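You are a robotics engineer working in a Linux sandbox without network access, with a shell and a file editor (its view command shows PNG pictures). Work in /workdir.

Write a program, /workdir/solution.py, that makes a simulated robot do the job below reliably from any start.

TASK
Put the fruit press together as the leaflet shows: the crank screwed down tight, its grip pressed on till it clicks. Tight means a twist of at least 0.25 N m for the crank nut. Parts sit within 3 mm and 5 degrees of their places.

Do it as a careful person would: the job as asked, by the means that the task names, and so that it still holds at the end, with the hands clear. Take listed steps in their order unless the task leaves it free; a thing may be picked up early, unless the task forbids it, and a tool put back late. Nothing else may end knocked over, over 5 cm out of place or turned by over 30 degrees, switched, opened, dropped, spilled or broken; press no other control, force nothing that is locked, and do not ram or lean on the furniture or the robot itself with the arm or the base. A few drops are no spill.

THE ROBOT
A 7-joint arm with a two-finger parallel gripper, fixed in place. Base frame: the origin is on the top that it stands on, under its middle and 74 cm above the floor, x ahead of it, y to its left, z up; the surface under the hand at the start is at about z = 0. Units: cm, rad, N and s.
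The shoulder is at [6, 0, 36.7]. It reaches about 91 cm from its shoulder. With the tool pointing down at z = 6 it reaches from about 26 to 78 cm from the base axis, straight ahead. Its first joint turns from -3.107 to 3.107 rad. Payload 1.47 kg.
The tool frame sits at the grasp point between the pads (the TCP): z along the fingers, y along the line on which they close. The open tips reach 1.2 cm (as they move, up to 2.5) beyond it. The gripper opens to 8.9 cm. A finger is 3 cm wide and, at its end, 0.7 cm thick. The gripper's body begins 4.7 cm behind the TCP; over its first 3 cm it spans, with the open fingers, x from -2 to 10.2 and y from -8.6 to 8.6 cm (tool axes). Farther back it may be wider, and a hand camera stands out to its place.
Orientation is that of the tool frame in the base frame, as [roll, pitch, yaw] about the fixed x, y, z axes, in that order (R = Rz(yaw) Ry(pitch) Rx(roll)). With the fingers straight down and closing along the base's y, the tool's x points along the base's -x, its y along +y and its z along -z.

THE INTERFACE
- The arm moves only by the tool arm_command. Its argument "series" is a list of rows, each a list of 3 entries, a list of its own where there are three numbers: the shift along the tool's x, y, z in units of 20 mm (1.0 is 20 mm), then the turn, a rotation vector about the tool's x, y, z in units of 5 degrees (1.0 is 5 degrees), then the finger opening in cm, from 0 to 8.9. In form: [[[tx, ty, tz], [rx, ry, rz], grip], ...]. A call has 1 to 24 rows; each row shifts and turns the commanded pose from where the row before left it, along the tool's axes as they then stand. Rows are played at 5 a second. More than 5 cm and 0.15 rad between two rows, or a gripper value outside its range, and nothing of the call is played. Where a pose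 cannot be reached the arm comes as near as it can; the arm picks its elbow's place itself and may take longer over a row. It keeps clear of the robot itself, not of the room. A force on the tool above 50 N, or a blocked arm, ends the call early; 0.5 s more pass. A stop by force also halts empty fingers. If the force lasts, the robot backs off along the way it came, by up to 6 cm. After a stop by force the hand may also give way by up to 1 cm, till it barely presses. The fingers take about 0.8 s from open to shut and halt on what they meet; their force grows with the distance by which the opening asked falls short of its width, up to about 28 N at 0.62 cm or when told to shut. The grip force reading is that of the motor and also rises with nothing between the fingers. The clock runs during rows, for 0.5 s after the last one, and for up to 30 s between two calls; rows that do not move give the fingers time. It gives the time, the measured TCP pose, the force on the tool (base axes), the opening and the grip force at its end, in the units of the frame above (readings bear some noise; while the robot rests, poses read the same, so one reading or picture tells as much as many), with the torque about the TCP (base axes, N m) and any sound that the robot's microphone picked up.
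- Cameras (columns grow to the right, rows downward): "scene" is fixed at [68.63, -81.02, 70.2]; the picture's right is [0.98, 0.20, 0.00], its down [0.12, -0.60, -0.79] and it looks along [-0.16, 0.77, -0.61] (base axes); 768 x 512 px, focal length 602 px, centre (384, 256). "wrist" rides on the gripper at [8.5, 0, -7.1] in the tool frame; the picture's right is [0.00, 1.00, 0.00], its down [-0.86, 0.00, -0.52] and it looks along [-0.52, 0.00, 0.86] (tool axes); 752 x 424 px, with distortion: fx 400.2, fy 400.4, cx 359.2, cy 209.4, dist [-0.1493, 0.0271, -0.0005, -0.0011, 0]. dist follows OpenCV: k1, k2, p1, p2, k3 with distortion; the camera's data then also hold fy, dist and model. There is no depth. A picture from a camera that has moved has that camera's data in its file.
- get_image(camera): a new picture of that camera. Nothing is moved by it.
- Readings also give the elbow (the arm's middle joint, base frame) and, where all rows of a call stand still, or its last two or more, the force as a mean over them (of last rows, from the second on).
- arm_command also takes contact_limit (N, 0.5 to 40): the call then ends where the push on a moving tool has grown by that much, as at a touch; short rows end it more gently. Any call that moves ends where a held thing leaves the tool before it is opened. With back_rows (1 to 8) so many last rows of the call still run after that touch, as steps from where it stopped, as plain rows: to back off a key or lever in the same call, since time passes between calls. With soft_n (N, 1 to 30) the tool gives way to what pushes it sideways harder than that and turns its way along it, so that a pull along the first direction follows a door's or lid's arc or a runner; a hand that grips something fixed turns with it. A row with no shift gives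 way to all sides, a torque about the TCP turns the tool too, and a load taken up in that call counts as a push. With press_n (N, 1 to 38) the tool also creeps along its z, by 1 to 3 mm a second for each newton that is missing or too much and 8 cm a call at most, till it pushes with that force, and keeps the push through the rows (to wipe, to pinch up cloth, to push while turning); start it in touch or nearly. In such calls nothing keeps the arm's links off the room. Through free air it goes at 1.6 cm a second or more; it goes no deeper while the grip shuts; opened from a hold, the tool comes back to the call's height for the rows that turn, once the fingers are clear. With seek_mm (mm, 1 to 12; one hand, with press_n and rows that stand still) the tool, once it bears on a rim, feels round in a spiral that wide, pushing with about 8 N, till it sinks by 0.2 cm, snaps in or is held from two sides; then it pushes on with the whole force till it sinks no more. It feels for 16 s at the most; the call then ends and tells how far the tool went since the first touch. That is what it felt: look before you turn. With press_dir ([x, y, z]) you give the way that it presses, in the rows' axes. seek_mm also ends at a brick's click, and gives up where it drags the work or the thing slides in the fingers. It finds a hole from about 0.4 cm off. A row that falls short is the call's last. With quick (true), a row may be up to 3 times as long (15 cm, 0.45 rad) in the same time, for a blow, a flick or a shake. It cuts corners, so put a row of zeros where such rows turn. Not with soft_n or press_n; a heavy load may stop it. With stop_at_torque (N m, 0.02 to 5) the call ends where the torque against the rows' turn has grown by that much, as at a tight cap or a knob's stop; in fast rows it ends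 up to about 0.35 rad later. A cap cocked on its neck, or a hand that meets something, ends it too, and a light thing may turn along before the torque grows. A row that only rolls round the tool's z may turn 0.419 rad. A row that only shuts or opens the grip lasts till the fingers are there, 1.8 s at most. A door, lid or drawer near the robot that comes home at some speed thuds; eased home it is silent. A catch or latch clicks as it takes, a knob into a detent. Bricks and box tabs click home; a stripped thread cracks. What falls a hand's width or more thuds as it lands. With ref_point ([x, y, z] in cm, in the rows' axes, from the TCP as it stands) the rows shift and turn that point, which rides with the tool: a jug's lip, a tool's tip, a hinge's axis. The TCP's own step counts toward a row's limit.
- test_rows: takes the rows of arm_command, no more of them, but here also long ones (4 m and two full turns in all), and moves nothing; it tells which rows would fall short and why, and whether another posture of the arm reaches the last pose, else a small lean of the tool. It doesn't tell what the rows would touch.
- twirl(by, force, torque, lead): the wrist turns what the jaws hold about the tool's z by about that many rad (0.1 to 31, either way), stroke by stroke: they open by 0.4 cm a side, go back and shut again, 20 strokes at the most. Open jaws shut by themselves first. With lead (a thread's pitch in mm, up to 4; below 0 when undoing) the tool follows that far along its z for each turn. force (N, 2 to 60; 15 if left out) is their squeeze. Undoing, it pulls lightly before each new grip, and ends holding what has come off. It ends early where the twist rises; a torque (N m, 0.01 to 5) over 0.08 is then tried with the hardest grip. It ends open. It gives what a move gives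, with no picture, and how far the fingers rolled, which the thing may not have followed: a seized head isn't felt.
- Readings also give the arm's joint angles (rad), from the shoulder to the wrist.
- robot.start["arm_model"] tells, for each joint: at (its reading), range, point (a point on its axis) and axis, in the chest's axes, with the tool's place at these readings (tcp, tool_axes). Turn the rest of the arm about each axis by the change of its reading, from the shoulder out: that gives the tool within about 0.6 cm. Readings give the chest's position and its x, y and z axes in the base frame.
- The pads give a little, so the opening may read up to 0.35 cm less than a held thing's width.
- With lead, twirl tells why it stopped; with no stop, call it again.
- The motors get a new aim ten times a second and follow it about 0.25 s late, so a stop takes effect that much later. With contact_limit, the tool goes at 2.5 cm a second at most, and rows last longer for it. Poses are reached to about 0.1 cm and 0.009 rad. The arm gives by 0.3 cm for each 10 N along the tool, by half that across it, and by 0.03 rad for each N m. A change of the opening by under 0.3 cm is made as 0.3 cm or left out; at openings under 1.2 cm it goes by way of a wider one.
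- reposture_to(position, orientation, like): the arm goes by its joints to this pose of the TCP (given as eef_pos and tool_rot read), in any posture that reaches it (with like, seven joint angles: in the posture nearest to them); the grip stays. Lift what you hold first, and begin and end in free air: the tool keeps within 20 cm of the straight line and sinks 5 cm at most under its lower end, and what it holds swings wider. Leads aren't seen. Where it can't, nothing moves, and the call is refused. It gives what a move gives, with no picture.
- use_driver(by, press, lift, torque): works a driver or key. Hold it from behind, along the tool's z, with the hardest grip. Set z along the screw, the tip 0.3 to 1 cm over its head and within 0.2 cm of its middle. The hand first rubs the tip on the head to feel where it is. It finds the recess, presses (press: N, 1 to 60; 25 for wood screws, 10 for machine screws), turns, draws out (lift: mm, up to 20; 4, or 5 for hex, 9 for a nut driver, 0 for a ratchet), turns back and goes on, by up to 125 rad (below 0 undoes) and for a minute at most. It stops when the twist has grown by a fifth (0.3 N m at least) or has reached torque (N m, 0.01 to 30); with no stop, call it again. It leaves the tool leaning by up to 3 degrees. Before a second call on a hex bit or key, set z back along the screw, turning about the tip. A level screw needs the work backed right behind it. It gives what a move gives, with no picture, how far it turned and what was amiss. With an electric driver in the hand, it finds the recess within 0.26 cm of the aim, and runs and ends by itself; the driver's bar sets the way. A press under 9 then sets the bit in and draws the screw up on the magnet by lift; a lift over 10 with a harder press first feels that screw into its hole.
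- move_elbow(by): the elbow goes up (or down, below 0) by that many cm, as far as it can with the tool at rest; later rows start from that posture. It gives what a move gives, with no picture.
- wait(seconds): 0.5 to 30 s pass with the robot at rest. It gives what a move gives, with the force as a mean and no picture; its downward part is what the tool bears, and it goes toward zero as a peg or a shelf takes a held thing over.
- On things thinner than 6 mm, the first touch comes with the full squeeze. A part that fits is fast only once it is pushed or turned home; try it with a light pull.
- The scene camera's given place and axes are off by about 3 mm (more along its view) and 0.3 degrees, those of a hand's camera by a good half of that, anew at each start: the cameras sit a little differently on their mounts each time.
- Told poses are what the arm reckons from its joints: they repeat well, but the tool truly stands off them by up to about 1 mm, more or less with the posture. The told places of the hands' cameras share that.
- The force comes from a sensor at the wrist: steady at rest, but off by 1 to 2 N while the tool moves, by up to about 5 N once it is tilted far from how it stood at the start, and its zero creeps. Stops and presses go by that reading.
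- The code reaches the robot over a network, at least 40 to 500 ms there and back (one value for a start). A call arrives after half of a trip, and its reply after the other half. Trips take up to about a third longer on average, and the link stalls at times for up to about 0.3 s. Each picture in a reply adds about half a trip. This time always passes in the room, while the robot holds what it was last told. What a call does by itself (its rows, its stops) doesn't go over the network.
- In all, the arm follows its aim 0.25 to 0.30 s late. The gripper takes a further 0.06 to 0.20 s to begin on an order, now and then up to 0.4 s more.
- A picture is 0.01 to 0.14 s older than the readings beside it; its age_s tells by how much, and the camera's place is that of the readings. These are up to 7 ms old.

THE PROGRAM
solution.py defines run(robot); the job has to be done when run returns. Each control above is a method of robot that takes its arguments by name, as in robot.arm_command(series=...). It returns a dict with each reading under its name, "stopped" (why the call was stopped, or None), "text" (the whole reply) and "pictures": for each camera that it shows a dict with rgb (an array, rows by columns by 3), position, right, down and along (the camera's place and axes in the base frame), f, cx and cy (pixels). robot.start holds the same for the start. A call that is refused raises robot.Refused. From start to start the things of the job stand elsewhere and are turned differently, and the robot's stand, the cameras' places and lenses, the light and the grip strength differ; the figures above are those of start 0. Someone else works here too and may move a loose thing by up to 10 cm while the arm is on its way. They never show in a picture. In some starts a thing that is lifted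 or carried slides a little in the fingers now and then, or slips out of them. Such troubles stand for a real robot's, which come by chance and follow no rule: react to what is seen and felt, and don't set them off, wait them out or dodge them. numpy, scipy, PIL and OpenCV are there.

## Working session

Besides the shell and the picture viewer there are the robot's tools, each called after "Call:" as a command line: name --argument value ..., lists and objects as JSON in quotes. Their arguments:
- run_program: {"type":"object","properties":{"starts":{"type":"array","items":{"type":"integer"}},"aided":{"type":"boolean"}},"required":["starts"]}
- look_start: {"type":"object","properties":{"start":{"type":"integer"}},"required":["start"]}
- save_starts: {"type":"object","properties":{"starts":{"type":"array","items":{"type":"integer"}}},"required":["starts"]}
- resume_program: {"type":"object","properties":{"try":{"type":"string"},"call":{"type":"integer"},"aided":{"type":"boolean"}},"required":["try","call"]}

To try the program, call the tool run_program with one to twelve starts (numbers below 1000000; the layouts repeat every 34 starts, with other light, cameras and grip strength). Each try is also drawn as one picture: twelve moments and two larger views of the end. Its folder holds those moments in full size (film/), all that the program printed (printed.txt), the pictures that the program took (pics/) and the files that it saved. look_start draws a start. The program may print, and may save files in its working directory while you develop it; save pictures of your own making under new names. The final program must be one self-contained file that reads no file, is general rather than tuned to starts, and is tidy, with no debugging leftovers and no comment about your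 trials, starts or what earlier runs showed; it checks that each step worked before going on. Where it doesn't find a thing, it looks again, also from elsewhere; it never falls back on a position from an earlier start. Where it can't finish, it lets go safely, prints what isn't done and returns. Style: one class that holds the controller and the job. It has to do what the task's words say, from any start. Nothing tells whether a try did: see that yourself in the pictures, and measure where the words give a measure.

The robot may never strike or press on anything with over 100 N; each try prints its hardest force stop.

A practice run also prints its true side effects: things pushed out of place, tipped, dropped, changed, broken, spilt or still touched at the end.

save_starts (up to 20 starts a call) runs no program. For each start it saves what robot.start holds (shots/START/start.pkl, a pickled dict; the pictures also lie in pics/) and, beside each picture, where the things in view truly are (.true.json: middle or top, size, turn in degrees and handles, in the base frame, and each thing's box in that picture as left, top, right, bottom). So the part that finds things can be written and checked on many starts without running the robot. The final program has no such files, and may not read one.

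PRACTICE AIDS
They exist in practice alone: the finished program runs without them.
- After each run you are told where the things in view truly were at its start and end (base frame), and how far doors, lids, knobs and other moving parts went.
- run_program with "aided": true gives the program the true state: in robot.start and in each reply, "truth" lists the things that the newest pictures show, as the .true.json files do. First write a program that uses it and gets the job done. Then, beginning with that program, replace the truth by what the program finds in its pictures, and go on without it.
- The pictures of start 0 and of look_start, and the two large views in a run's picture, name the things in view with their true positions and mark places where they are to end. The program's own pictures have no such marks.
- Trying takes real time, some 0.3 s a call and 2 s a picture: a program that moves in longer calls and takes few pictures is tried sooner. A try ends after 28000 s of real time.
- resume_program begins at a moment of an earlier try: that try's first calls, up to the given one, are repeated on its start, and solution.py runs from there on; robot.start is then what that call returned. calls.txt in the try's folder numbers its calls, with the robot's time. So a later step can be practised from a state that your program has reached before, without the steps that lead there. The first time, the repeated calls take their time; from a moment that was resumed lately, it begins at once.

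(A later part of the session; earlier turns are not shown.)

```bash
    def hold_at(self, frame):
        """The tool pose that brings the held thing to a frame."""
        return frame @ inverse(self.held.in_hand)

    def check_over(self, goal):
        """Looks at the held thing and at the goal under it. Gives the goal as the hand sees it, or None."""
        view = self.snap()
        if not self.measure_held(view):
            return None
        offset = self.press_offset(view) if norm((goal - self.pan)[:2, 3]) < 8 else np.zeros(3)
        if offset is None:
            self.find_press()
            return None
        return shifted(goal, offset * [1, 1, 0])

    def bring_over(self, goals, height):
        """Carries the held thing to a height over the handiest of the goals. Gives that visit, or None."""
        for _ in range(3):
            visit = self.holding() and self.plan_put(goals)
            if not visit or not self.travel(visit.joints, visit.start) or self.check_over(visit.frame) is None:
                return None
            if norm(difference(self.hold_at(visit.frame), visit.tool) * [1, 1, 1, 8, 8, 8]) < 0.8:
                hover = self.hold_at(shifted(visit.frame, height * Z))
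                if not (self.line(shifted(hover, 2 * Z), 1.5) and self.line(hover, 0.5, contact_limit=6)):
                    return None
                visit.seat = self.check_over(visit.frame)
                return None if visit.seat is None else visit
        return None

    def let_go(self, opening):
        """Opens the fingers and takes the hand back. The thing is noted as loose, where it is thought to stand."""
        thing = new_thing(self.held.kind, self.tool @ self.held.in_hand)
        self.held = None
        self.loose.append(thing)
        self.fingers(opening)
        self.withdraw()
        return thing

    def set_down(self, goals, mouth):
        """Sets the held thing down at one of the goals, to be taken again later."""
        visit = self.bring_over(goals, mouth + 0.8)
        if visit is None or (mouth and not self.insert(visit.seat, mouth)):
            return False
        if not mouth:
            self.sink(visit.seat, -0.6, 2.5, 0.08)
        return self.holding() and self.let_go(visit.opening) is not None

    def lay_down(self):
        """Lowers a thing that sits in the fingers in an unknown way till it touches a free spot, and lets go."""
        reach = 2 * PARTS[self.held.kind].reach
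        tools = (pose(self.free_spots(self.held) + (20 + reach) * Z)[:, None] @ around(8) @ turned(np.pi, 0)).reshape(-1, 4, 4)
        for tool in tools[np.argsort(unhandiness(tools))]:
            if self.holding() and self.go(tool):
                if self.shift(-14 * Z):
                    self.creep(shifted(self.aim, -(4 + reach) * Z), 3.0, 0.25)
                self.lose_held()
                self.fingers(self.width + 2.5)
                self.withdraw()

    def put_aside(self):
        """Empties the hand."""
        if self.holding() and self.get_clear() and self.measure_held():
            for places, mouth in self.resting_places(self.held):
                if len(places) and self.set_down(places, mouth) or not self.holding():
                    return
        if self.holding():
            self.lay_down()

    def height_over(self, frame):
        return (self.tool @ self.held.in_hand)[2, 3] - frame[2, 3]

    def sink(self, seat, height, limit, step):
        """Lowers the held thing straight down to a height over its seat, or till it is held back."""
        if self.holding():
            self.creep(shifted(self.aim, (height + seat[2, 3] - (self.aim @ self.held.in_hand)[2, 3]) * Z), limit, step)
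        return self.holding()

    def give_way(self, force, moment):
        """Presses on a little, then shifts and turns the held thing the way its seat pushes it.
        Force and moment are the readings without that push."""
        in_hand, skin = self.held.in_hand, PARTS[self.held.kind].skin
        self.shift(-0.2 * Z)
        self.rest()
        frame = self.aim @ in_hand
        foot = pose(np.append(frame[:2, 3], apply(frame, skin)[:, 2].min()))
        push = self.force - force
        twist = self.moment - moment - np.cross(foot[:3, 3] - self.tool[:3, 3], push) / 100
        step = np.concatenate([np.clip(0.04 * push, -0.15, 0.15) * [1, 1, 0] + 0.2 * Z, np.clip(0.08 * twist, -0.025, 0.025)])
        self.line(nudged(foot, step) @ inverse(foot) @ self.aim)

    def insert(self, seat, mouth, enough=0.15):
        """Lowers the held thing into its seat, which it meets at the mouth's height.
        Tells whether it got down to the height that is enough."""
        self.line(self.hold_at(shifted(seat, (mouth + 0.35) * Z)), 0.5)
        self.rest()
        force, moment, sought = self.force, self.moment, False
        self.sink(seat, max(mouth - 0.8, -0.3), 3.0, 0.1)
        for attempt in range(8):
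            if self.holding() and self.height_over(seat) > 1.2 and not self.stopped:
                self.sink(seat, 0.8, 7.0, 0.4)
            if self.holding() and self.height_over(seat) > enough:
                self.sink(seat, max(self.height_over(seat) - 1.3, -0.35), 7.0 + attempt, 0.12)
            if not self.holding() or self.height_over(seat) < enough + 0.04 * attempt:
                return self.holding()
            if self.stopped and self.height_over(seat) > mouth - 0.4:
                if sought:
                    return False
                self.rest(seek_mm=4, **self.downward(6))
                sought = True
            elif self.stopped:
                self.give_way(force, moment)
        return False

    # Pushing with the fingertips

    def touch(self, plan):
        """Sets the shut fingers down as planned. Tells whether they met something there."""
        self.get_clear()
        self.fingers(0)
        return (self.travel(plan.joints, plan.start) and self.line(shifted(plan.tool, 3 * Z), 1.5, contact_limit=8)
                and 0 < self.creep(shifted(plan.tool, -0.8 * Z), 3.0, 0.15) < 2.5)

    def slide(self, thing):
        """Presses lightly on a thing and draws it into the open. Tells whether that could be tried."""
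        part = PARTS[thing.kind]
        plan = overlap(part, thing.frame, self.room) < 0.1 and middle(thing)[2] < 8 and self.plan_slide(thing)
        if not plan:
            return False
        if self.touch(plan):
            start = self.tool[:3, 3]
            self.rest(**self.downward(4))
            self.shift(plan.shift, 0.5, contact_limit=14, **self.downward(4))
            thing.frame = shifted(thing.frame, (self.tool[:3, 3] - start) * [1, 1, 0])
        self.shift(2 * Z, 1.0)
        return True

    def press_on(self, thing, point, forces):
        """Presses straight down on a thing with growing forces. Tells whether it clicked."""
        plan, clicked = self.plan_touch(thing, [point], np.zeros(3), (0, 15)), False
        if plan and self.touch(plan):
            for force in forces:
                pressed = self.rest(12, **self.downward(force))
                clicked = "click" in self.reply
                if clicked or not pressed:
                    break
        if plan:
            self.shift(3 * Z, 0.6)
        return clicked

E
cat > src/70_job.py <<'E'
    # Putting the parts on

    def covered(self, thing):
        """Whether another loose thing lies on it."""
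        rising = apply(thing.frame, PARTS[thing.kind].core) + np.arange(0.6, 3.1, 0.3)[:, None, None] * Z
        return distances(rising, bulk_of(other for other in self.loose if other is not thing)).min() < 0

    def candidates(self, kind):
        """The loose things of a kind, those that are easiest to take first."""
        def effort(thing):
            standing = abs(thing.frame[2, 2]) > 0.9
            return (3 * self.covered(thing) - 2 * thing.quality - 0.2 * middle(thing)[2] + 1.5 * thing.tries
                    + (0 if standing else 0.5 * min(self.grasp_cost(thing, thing.frame), 5)))

        things = [thing for thing in self.loose if thing.kind == kind]
        return sorted(things, key=effort) if len(things) > 1 else things

    def choose(self, kind):
        """Takes a close look at the most promising part of a kind. Gives the things of that kind seen there."""
        things = self.candidates(kind)
        if not things or (things[0].tries > 3 and self.missing(kind) > 0):
            self.search(kind)
            things = self.candidates(kind)
        if not things:
            return []
        centre = middle(things[0])
        self.inspect(centre, 14 if things[0].tries else 12, 25, 2 if things[0].quality > 0.75 and not things[0].tries else 3)
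        near = [thing for thing in self.candidates(kind) if norm(middle(thing) - centre) < 9]
        sure = [thing for thing in near if thing.quality > 0.6 or thing.tries > 1]
        for thing in near:
            thing.tries += thing not in sure
        return [thing for thing in sure if not self.covered(thing)] or sure

    def move_away(self, thing):
        """Takes a thing to a place where it is easier to grasp. Tells whether that could be tried."""
        for places, mouth in self.resting_places(thing):
            plan = self.plan_transfer(thing, places)
            if plan:
                thing.tries += 1
                if self.take(plan):
                    self.set_down(places, mouth)
                return True
        return False

    def fetch(self, things, goals):
        """Takes one of the things in a grasp that fits one of the goals, or else moves something so that a later
        try can."""
        graspable = [thing for thing in things if thing.tries % 3 < 2]
        for thing in graspable:
            plan = self.plan_transfer(thing, goals)
            if plan:
                thing.tries += 1
                return self.take(plan)
        if things and not any(self.move_away(thing) for thing in graspable):
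            for thing in things:
                thing.tries += 1
            neighbours = [other for other in self.loose if 0 < norm(middle(other) - middle(things[0])) < 9]
            if not any(self.slide(thing) for thing in things):
                any(self.move_away(other) or self.slide(other) for other in neighbours)
        return False

    def sits(self, thing, seat):
        """Whether a thing lies as it does in its seat."""
        return (norm(middle(thing) - middle(new_thing(thing.kind, seat))) < 0.28
                and angle_between(thing.frame[:3, 2] * np.sign(thing.frame[2, 2] * seat[2, 2]), seat[:3, 2]) < 4.5 * DEG)

    def seen_in(self, thing, seat, views):
        """Whether the pictures show a thing in its seat. The thing keeps the frame that they show."""
        thing.frame = seat
        frame, (share, found) = self.remeasure(thing, views, (8, 6, 4, 3, 2, 2, 1.5), stiffness(0.3, 0.05))
        thing.frame, thing.quality = frame, share @ found / (share.sum() + 1e-6)
        return share.sum() > 0.2 and thing.quality > 0.5 and self.sits(thing, seat)

    def accept(self, thing, seat):
        self.forget(thing)
        thing.frame = seat
        self.built.append(thing)
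        return True

    def confirm(self, thing, seat):
        """Looks whether a thing that was let go is in its seat, and presses it down if it stands too high."""
        if self.seen_in(thing, seat, [self.snap()]):
            return self.accept(thing, seat)
        for _ in range(3):
            if self.seen_in(thing, seat, self.look(middle(thing), 25, 2)):
                return self.accept(thing, seat)
            offset = middle(thing) - middle(new_thing(thing.kind, seat))
            if thing.quality < 0.5 or norm(offset[:2]) > 0.4 or offset[2] < 0.15:
                break
            self.press_on(thing, max(top_points(thing), key=lambda point: point[2]), (5, 10))
        return False

    def put_in(self, seats, mouth):
        """Puts the held part into its seat and lets go. Tells whether it is then seen there."""
        for _ in range(3):
            visit = self.bring_over(self.pan @ seats, mouth + 0.8)
            if visit and (self.insert(visit.seat, mouth) or self.holding() and self.height_over(visit.seat) < mouth - 0.9):
                return self.confirm(self.let_go(visit.opening), visit.frame)
        return False

    def fit_part(self, kind, seats, mouth, put=None):
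        """Brings a part to its seat; the seats are the frames, in the pan's axes, at which it sits there."""
        for _ in range(14):
            things = self.choose(kind)
            for thing in things:
                if put is None and self.sits(thing, self.pan @ seats[0]):
                    return self.accept(thing, self.pan @ seats[0])
            if self.fetch(things, self.pan @ seats) and (put or self.put_in)(seats, mouth):
                return True
            self.put_aside()
        return False

    def fit_staves(self, slots):
        """Stands a stave in each of the slots, first in those on the arm's side, which leave the hand least room."""
        for _ in range(3):
            seats = [stave_seats(slot[None]) for slot in sorted(slots, key=lambda slot: norm((self.pan @ slot)[:3, 3] - SHOULDER))]
            seats = [s for s in seats if not any(self.sits(thing, self.pan @ s[0]) for thing in self.built)]
            if not seats:
                return True
            if sum(self.fit_part("stave", s, TENON) for s in seats) == 0:
                return False
            self.review()
        return False

    def review(self):
        """Looks over the press and gives up parts that are no longer in their seats. Tells whether all are."""
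        views, gone = self.look(self.on_press(12), 30, 3), []
        for thing in self.built:
            share, found = self.remeasure(thing, views, (4, 3, 2, 2), stiffness(0.08, 0.02))[1]
            gone += [thing] * bool(share.sum() > 0.8 and share @ found < 0.35 * share.sum())
        for thing in gone:
            self.forget(thing)
        return not gone

    def fit_round_part(self, kind, height, mouth_height):
        return self.fit_part(kind, pose(height * Z) @ around(8 if kind == "ring" else 24), mouth_height - height)

E
cat > src/72_crank.py <<'E'
    # The crank

    def swing_about(self, place, angle, rise):
        """Turns the hand about an upright line."""
        shares = np.linspace(0, 1, 9)[1:]
        return self.play(shifted(pose(place) @ turned(angle * shares) @ pose(-place) @ self.aim, rise * shares[:, None] * Z))

    def start_thread(self, seat, feel):
        """Sets the held nut on the spindle's top and turns it. Tells whether it then resists a light pull."""
        in_hand = self.held.in_hand
        self.line(self.hold_at(shifted(seat, 0.6 * Z)), 0.5)
        before = self.aim
        self.swing_about(seat[:3, 3], STARTING_TURN, 0)
        self.rest()
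        free, turn = self.force, difference(self.aim, before)[5]
        self.sink(seat, -0.5, 3.0, 0.08)
        if feel:
            self.rest(seek_mm=4, **self.downward(5))
        self.swing_about((self.aim @ in_hand)[:3, 3], -turn, 0 if feel else -0.1)
        self.shift((0.5 if feel else 0.38) * Z, 0.1)
        self.rest()
        caught = self.holding() and free[2] - self.force[2] > 4.5
        if caught:
            self.shift(-0.028 * (free[2] - self.force[2]) * Z)
        return caught

    def put_nut(self, seats, mouth):
        for attempt in range(4):
            visit = self.bring_over(self.pan @ seats, 0.8)
            if visit and self.start_thread(visit.seat, attempt > 0):
                nut = self.let_go(visit.opening)
                self.accept(nut, visit.frame)
                if self.measure_crank(nut, self.look(self.on_press(22), 24, 2)):
                    return True
                self.forget(nut)
                break
        return False

    def measure_crank(self, nut, views):
        """Measures how far the nut is turned and how high it stands. Tells whether it is seen on the spindle."""
        part, screens = PARTS["nut"], screens_of(thing for thing in self.built if thing is not nut)
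        frames = pose(self.on_press(nut.frame[2, 3])) @ around(120)
        hold = stiffness(np.array([0.1, 0.1, 0.2 if len(views) > 1 else 0.03]), np.array([0.003, 0.003, 0.3]))
        frames = [nut.frame, *frames[np.argsort(-edge_merit(part.shape, frames, views, None, 0.25))[:4]]]
        frames = [fit(part.shape, frame, views, None, (10, 8, 6, 4, 3, 2, 2), (frame, hold), screens) for frame in frames]
        scores = [np.average(found, weights=share + 1e-6)
                  for share, found in (support(part.shape, frame, views, None, screens, 2.5).T for frame in frames)]
        if not views or max(scores) < 0.55:
            return False
        nut.frame = frames[np.argmax(scores)]
        return True

    def over_hub(self, nut, rise):
        """The tool pose, a rise over the one at which the fingers stand on either side of the nut's hub."""
        return pose(nut.frame[:3, 3] + (0.6 + tip_reach(CRANK_OPENING) + rise) * Z,
                    spin(np.arctan2(nut.frame[1, 0], nut.frame[0, 0]), 2) @ spin(np.pi, 0))

    def hover_over_crank(self, nut):
        self.get_clear()
        self.fingers(CRANK_OPENING)
        tools = self.over_hub(nut, 9) @ around(4)
        return any(self.go(tool) for tool in tools[np.argsort(unhandiness(tools))])

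    def straddle(self, nut):
        """Winds the wrist back and lowers the fingers on either side of the hub. Tells whether they got down."""
        over = self.over_hub(nut, 2.8)
        turn = np.arctan2(*(self.aim[:3, :3].T @ over[:3, 0])[[1, 0]])
        least = JOINT_LOW[6] + 0.3 - self.joints[6]
        self.roll(least + (turn - least) % np.pi, 0.35)
        over = over if over[:3, 0] @ self.aim[:3, 0] > 0 else over @ turned(np.pi)
        return self.line(over, 1.0) and self.creep(shifted(over, -2.8 * Z), 4.0, 0.35) < 0.4

E
cat > src/99_run.py <<'E'

def run(robot):
    PressBuilder(robot).build()
E
python3 - <<'E'
p='/workdir/dev/spy.py'; s=open(p).read()
s=s[:s.index("def load_state")]+'''def load_state(robot,path):
    import glob
    b=PressBuilder.__new__(PressBuilder); b.__dict__.update(pickle.load(open(glob.glob(path)[0],'rb'))); b.robot=Spy(robot)
    if not hasattr(b,'pan'):
        b.pan=b.board; b.last_seen={}; b.furnish()
        for t in b.loose+b.built: t.tries=0
    b.note(robot.start); b.aim=b.tool
    return b
def forces(b,old): return 'F %s M %s q7 %.2f'%(b.force,b.moment,b.joints[6])
for _n in ('take','plan_transfer','bring_over','let_go','set_down','lay_down','inspect','search','fit_part','put_aside','sight','close_on','slide','plan_slide','touch','press_on','find_press','review','start_thread','confirm'): trace(_n)
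trace('measure_held',held_info); trace('sink',where); trace('insert',where); trace('give_way',where)
_seen=PressBuilder.seen_in
def seen_in(b,thing,seat,views):
    o=_seen(b,thing,seat,views); d=difference(inverse(seat)@thing.frame,np.eye(4)); log(' '*_depth[0],'seen_in',o,len(views),d[:3],d[3:]/DEG,'q%.2f'%thing.quality); return o
PressBuilder.seen_in=seen_in
_fp=PressBuilder.fit_press
def fit_press(b,*a):
    o=_fp(b,*a); log(' '*_depth[0],'press',(inverse(b.board)@o[0])[:3,3]-(inverse(b.board)@b.pan)[:3,3],'share %.2f found %.2f'%o[1:]); return o
PressBuilder.fit_press=fit_press
_mc=PressBuilder.measure_crank
def measure_crank(b,nut,views):
    o=_mc(b,nut,views); f=inverse(b.pan)@nut.frame; log(' '*_depth[0],'crank',o,len(views),f[:3,3],'yaw %.0f'%(np.arctan2(f[1,0],f[0,0])/DEG),'call',b.robot.n); return o
PressBuilder.measure_crank=measure_crank
_travel=PressBuilder.travel
def travel(b,*a):
    o=_travel(b,*a)
    if not o: log(' '*_depth[0],'TRAVEL FAILED',b.robot.n,b.joints,a[0],b.stopped[:50])
    return o
PressBuilder.travel=travel
'''
s=s.replace("if out.get('stopped') or 'press_n' in k","if out.get('stopped') or 'out of reach' in out.get('text','') or 'heard' in out.get('text','') or 'press_n' in k")
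s=s.replace("'mean force','stopped','truth'","'mean force','stopped','truth','stops so far','joints allow'")
s=s.replace("log(\"   REFUSED\",s.n,n,{a:np.round(b,2) for a,b in k.items() if a!='series'},str(e)[:200]); raise","log(\"   REFUSED\",s.n,n,str(e)[:200]) if n!='reposture_to' else None; raise")
s=s.replace("        if hasattr(x,'back')","        if hasattr(x,'shift'): return 'touch(tilt %.0f shift %s)'%(angle_between(x.tool[:3,2],-Z)/DEG,x.shift@b.board[:3,:3])\n        if hasattr(x,'back')")
open(p,'w').write(s)
E
cat > dev/e2.py <<'E'
def run(robot):
    b=load_state(robot,'/workdir/runs/014_start5/state_nut_on_244.pkl')
    for t in b.built: t.frame=b.pan@pose({'plunger':4.8,'spacer':16,'washer':19}[t.kind]*Z)
    b.shift(1.0*Z,.3)
    if not b.put_nut(pose(SPINDLE_TOP*Z)@around(24),0): return
    nut=b.built[-1]; save_state(b,'nut')
    b.hover_over_crank(nut)
    for k in range(14):
        b.measure_crank(nut,[b.snap()])
        if not b.straddle(nut): log('no straddle'); return
        b.rest(); m0=b.moment; log('in',forces(b,0),b.joints)
        save_state(b,'stroke%d'%k)
        a0=b.aim; ok=b.roll(min(JOINT_HIGH[6]-.15-b.joints[6],5),.12,stop_at_torque=.1); b.rest(); log('turned',ok,forces(b,0),b.joints)
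        if not ok: break
        b.roll(-.15,.15); b.shift(2.8*Z,1.0)
        if k%2==1:
            b.measure_crank(nut,b.look(b.on_press(21),22,2)); b.hover_over_crank(nut)
            if nut.frame[2,3]<20.05: break
    save_state(b,'end')
E
./build.sh spy.py e2.py && time python3 -c "
exec(open('/workdir/dev/lib.py').read())
for k,p in PARTS.items(): print(k,len(p.grasps),(p.costs<.8).sum())"
```

```text
2216 solution.py
ring 48 8
plunger 24 10
spacer 24 12
nut 72 32
washer 24 8
grip 22 16
stave 200 90
real	0m0.935s
user	0m1.071s
sys	0m0.084s
```

```bash
cd /workdir && ls . src dev && wc -l src/*.py && cat build.sh && cat dev/e2.py && cat dev/spy.py
```

```text
.:
build.sh
dev
pics
runs
shots
solution.py
src
start0

dev:
a.png
b.png
base.py
collect.py
data
dims.py
e1.py
e2.py
kin0.py
lib.py
meas.py
recal.py
room.py
sheet.py
sheet0.png
sheet12.png
sheet16.png
sheet20.png
sheet24.png
sheet28.png
sheet32.png
sheet4.png
sheet8.png
show.sh
spy.py
src_v1
t0.py
t1.py
t10.py
t11.py
t12.py
t2.py
t3.py
t4.py
t5.py
t6.py
t7.py
t8.py
t9.py
tile.py
truth.py

src:
10_geometry.py
20_arm.py
30_shapes.py
33_fixtures.py
35_parts.py
40_vision.py
42_search.py
44_board.py
60_motion.py
62_looking.py
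63_finding.py
64_planning.py
66_handling.py
70_job.py
72_crank.py
99_run.py
   119 src/10_geometry.py
   249 src/20_arm.py
    81 src/30_shapes.py
    43 src/33_fixtures.py
   164 src/35_parts.py
   199 src/40_vision.py
   159 src/42_search.py
    86 src/44_board.py
   195 src/60_motion.py
   115 src/62_looking.py
    90 src/63_finding.py
   164 src/64_planning.py
   235 src/66_handling.py
   137 src/70_job.py
    72 src/72_crank.py
     3 src/99_run.py
  2111 total
#!/bin/bash
# build.sh [dev tail files...]
cd /workdir; cat src/[0-9]*.py > solution.py
for f in "$@"; do echo >> solution.py; cat dev/$f >> solution.py; done
python3 -c "import ast;ast.parse(open('/workdir/solution.py').read())" && wc -l solution.py
def run(robot):
    b=load_state(robot,'/workdir/runs/014_start5/state_nut_on_244.pkl')
    for t in b.built: t.frame=b.pan@pose({'plunger':4.8,'spacer':16,'washer':19}[t.kind]*Z)
    b.shift(1.0*Z,.3)
    if not b.put_nut(pose(SPINDLE_TOP*Z)@around(24),0): return
    nut=b.built[-1]; save_state(b,'nut')
    b.hover_over_crank(nut)
    for k in range(14):
        b.measure_crank(nut,[b.snap()])
        if not b.straddle(nut): log('no straddle'); return
        b.rest(); m0=b.moment; log('in',forces(b,0),b.joints)
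        save_state(b,'stroke%d'%k)
        a0=b.aim; ok=b.roll(min(JOINT_HIGH[6]-.15-b.joints[6],5),.12,stop_at_torque=.1); b.rest(); log('turned',ok,forces(b,0),b.joints)
        if not ok: break
        b.roll(-.15,.15); b.shift(2.8*Z,1.0)
        if k%2==1:
            b.measure_crank(nut,b.look(b.on_press(21),22,2)); b.hover_over_crank(nut)
            if nut.frame[2,3]<20.05: break
    save_state(b,'end')
import pickle,time,os,functools
np.set_printoptions(precision=2,suppress=True,linewidth=200)
_print=print; _log=open('log.txt','w',buffering=1)
def log(*a): _print(*a,file=_log)
class Spy:
    def __init__(s,r): s.r=r; s.start=r.start; s.Refused=r.Refused; s.n=0; s.truth=None; s.pics=0; s.clock=0
    def __getattr__(s,n):
        f=getattr(s.r,n)
        def g(**k):
            s.n+=1
            try: out=f(**k)
            except s.r.Refused as e: s.n-=1; log("   REFUSED",s.n,n,str(e)[:200]) if n!='reposture_to' else None; raise
            s.clock=out.get('clock',s.clock)
            if out.get('truth'): s.truth=out['truth']
            if n=='get_image': s.pics+=1
            if out.get('stopped') or 'out of reach' in out.get('text','') or 'heard' in out.get('text','') or 'press_n' in k or 'soft_n' in k or n=='twirl' or 'sound' in out.get('text','').lower():
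                extra=[l[:110] for l in out['text'].split('\n') if not l.startswith(('clock','eef_pos','tool_rot','wrist_force','moment','gripper_width','grasp_force','joint','elbow','chest','mean force','stopped','truth','stops so far','joints allow'))]
                if not('contact_limit' in k and 'changed by as much' in str(out.get('stopped'))) or extra: log('   call',s.n,n,{a:b for a,b in k.items() if a in('contact_limit','press_n','soft_n','seek_mm','stop_at_torque','by')},'F',np.array(out['wrist_force']),'M',np.array(out['moment']),'w',out['gripper_width'],'|',str(out.get('stopped'))[:90],'|',extra[:3])
            if n=='reposture_to':
                d=np.abs(np.array(out['joint angles'])-k['like']).max()
                if d>.3 and abs(k['like'][1])>.1: log('   posture off',s.n,np.array(k['like']),np.array(out['joint angles']))
            return out
        return g
def brief(x,b):
    if isinstance(x,Record):
        if hasattr(x,'pick'): return 'plan(%s g%d w%.1f c%.1f tilt %.0f/%.0f open %.1f/%.1f)'%(x.thing.kind,x.grasp,PARTS[x.thing.kind].widths[x.grasp],x.cost,angle_between(x.pick.tool[:3,2],-Z)/DEG,angle_between(x.put.tool[:3,2],-Z)/DEG,x.pick.opening,x.put.opening)
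        if hasattr(x,'kind') and hasattr(x,'frame'): return '%s%s t%.0f q%.2f'%(x.kind,apply(inverse(b.board),middle(x)[None])[0],angle_between(x.frame[:3,2],Z)/DEG,getattr(x,'quality',0))
        if hasattr(x,'shift'): return 'touch(tilt %.0f shift %s)'%(angle_between(x.tool[:3,2],-Z)/DEG,x.shift@b.board[:3,:3])
        if hasattr(x,'back'): return 'visit(tilt %.0f open %.1f)'%(angle_between(x.tool[:3,2],-Z)/DEG,x.opening)
        return 'rec'
    if isinstance(x,np.ndarray): return str(x) if x.size<7 else 'arr'
    if isinstance(x,(list,tuple)): return '[%d]'%len(x)
    return '%.2f'%x if isinstance(x,float) else str(x)
_depth=[0]
def trace(name,after=None):
    f=getattr(PressBuilder,name)
    @functools.wraps(f)
    def g(b,*a,**k):
        t=time.process_time(); n=b.robot.n; old=b.held and b.held.in_hand; _depth[0]+=1
        try: out=f(b,*a,**k)
        finally: _depth[0]-=1
        log(' '*_depth[0]+'%s(%s) -> %s [calls %d-%d pic %d cpu %.0f]'%(name,', '.join(brief(x,b) for x in a),brief(out,b),n+1,b.robot.n,b.robot.pics,time.process_time()-t),after(b,old) if after else '')
        return out
    setattr(PressBuilder,name,g)
def held_info(b,old):
    if b.held is None: return 'nothing held'
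    d=difference(b.held.in_hand,old) if old is not None else np.zeros(6)
    return 'q%.2f w%.2f moved %s %s'%(getattr(b.held,'quality',0),b.width,d[:3],d[3:]/DEG)
def where(b,old):
    if b.held is None: return ''
    f=inverse(b.board)@b.tool@b.held.in_hand
    return 'at %s F %s'%(f[:3,3],b.force)
def stock(b,old): return '' if not hasattr(b,'_stock') else b._stock
def save_state(b,tag):
    pickle.dump({k:v for k,v in b.__dict__.items() if k!='robot'},open('state_%s_%d.pkl'%(tag,b.robot.n),'wb'))
def load_state(robot,path):
    import glob
    b=PressBuilder.__new__(PressBuilder); b.__dict__.update(pickle.load(open(glob.glob(path)[0],'rb'))); b.robot=Spy(robot)
    if not hasattr(b,'pan'):
        b.pan=b.board; b.last_seen={}; b.furnish()
        for t in b.loose+b.built: t.tries=0
    b.note(robot.start); b.aim=b.tool
    return b
def forces(b,old): return 'F %s M %s q7 %.2f'%(b.force,b.moment,b.joints[6])
for _n in ('take','plan_transfer','bring_over','let_go','set_down','lay_down','inspect','search','fit_part','put_aside','sight','close_on','slide','plan_slide','touch','press_on','find_press','review','start_thread','confirm'): trace(_n)
trace('measure_held',held_info); trace('sink',where); trace('insert',where); trace('give_way',where)
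_seen=PressBuilder.seen_in
def seen_in(b,thing,seat,views):
    o=_seen(b,thing,seat,views); d=difference(inverse(seat)@thing.frame,np.eye(4)); log(' '*_depth[0],'seen_in',o,len(views),d[:3],d[3:]/DEG,'q%.2f'%thing.quality); return o
PressBuilder.seen_in=seen_in
_fp=PressBuilder.fit_press
def fit_press(b,*a):
    o=_fp(b,*a); log(' '*_depth[0],'press',(inverse(b.board)@o[0])[:3,3]-(inverse(b.board)@b.pan)[:3,3],'share %.2f found %.2f'%o[1:]); return o
PressBuilder.fit_press=fit_press
_mc=PressBuilder.measure_crank
def measure_crank(b,nut,views):
    o=_mc(b,nut,views); f=inverse(b.pan)@nut.frame; log(' '*_depth[0],'crank',o,len(views),f[:3,3],'yaw %.0f'%(np.arctan2(f[1,0],f[0,0])/DEG),'call',b.robot.n); return o
PressBuilder.measure_crank=measure_crank
_travel=PressBuilder.travel
def travel(b,*a):
    o=_travel(b,*a)
    if not o: log(' '*_depth[0],'TRAVEL FAILED',b.robot.n,b.joints,a[0],b.stopped[:50])
    return o
PressBuilder.travel=travel
```

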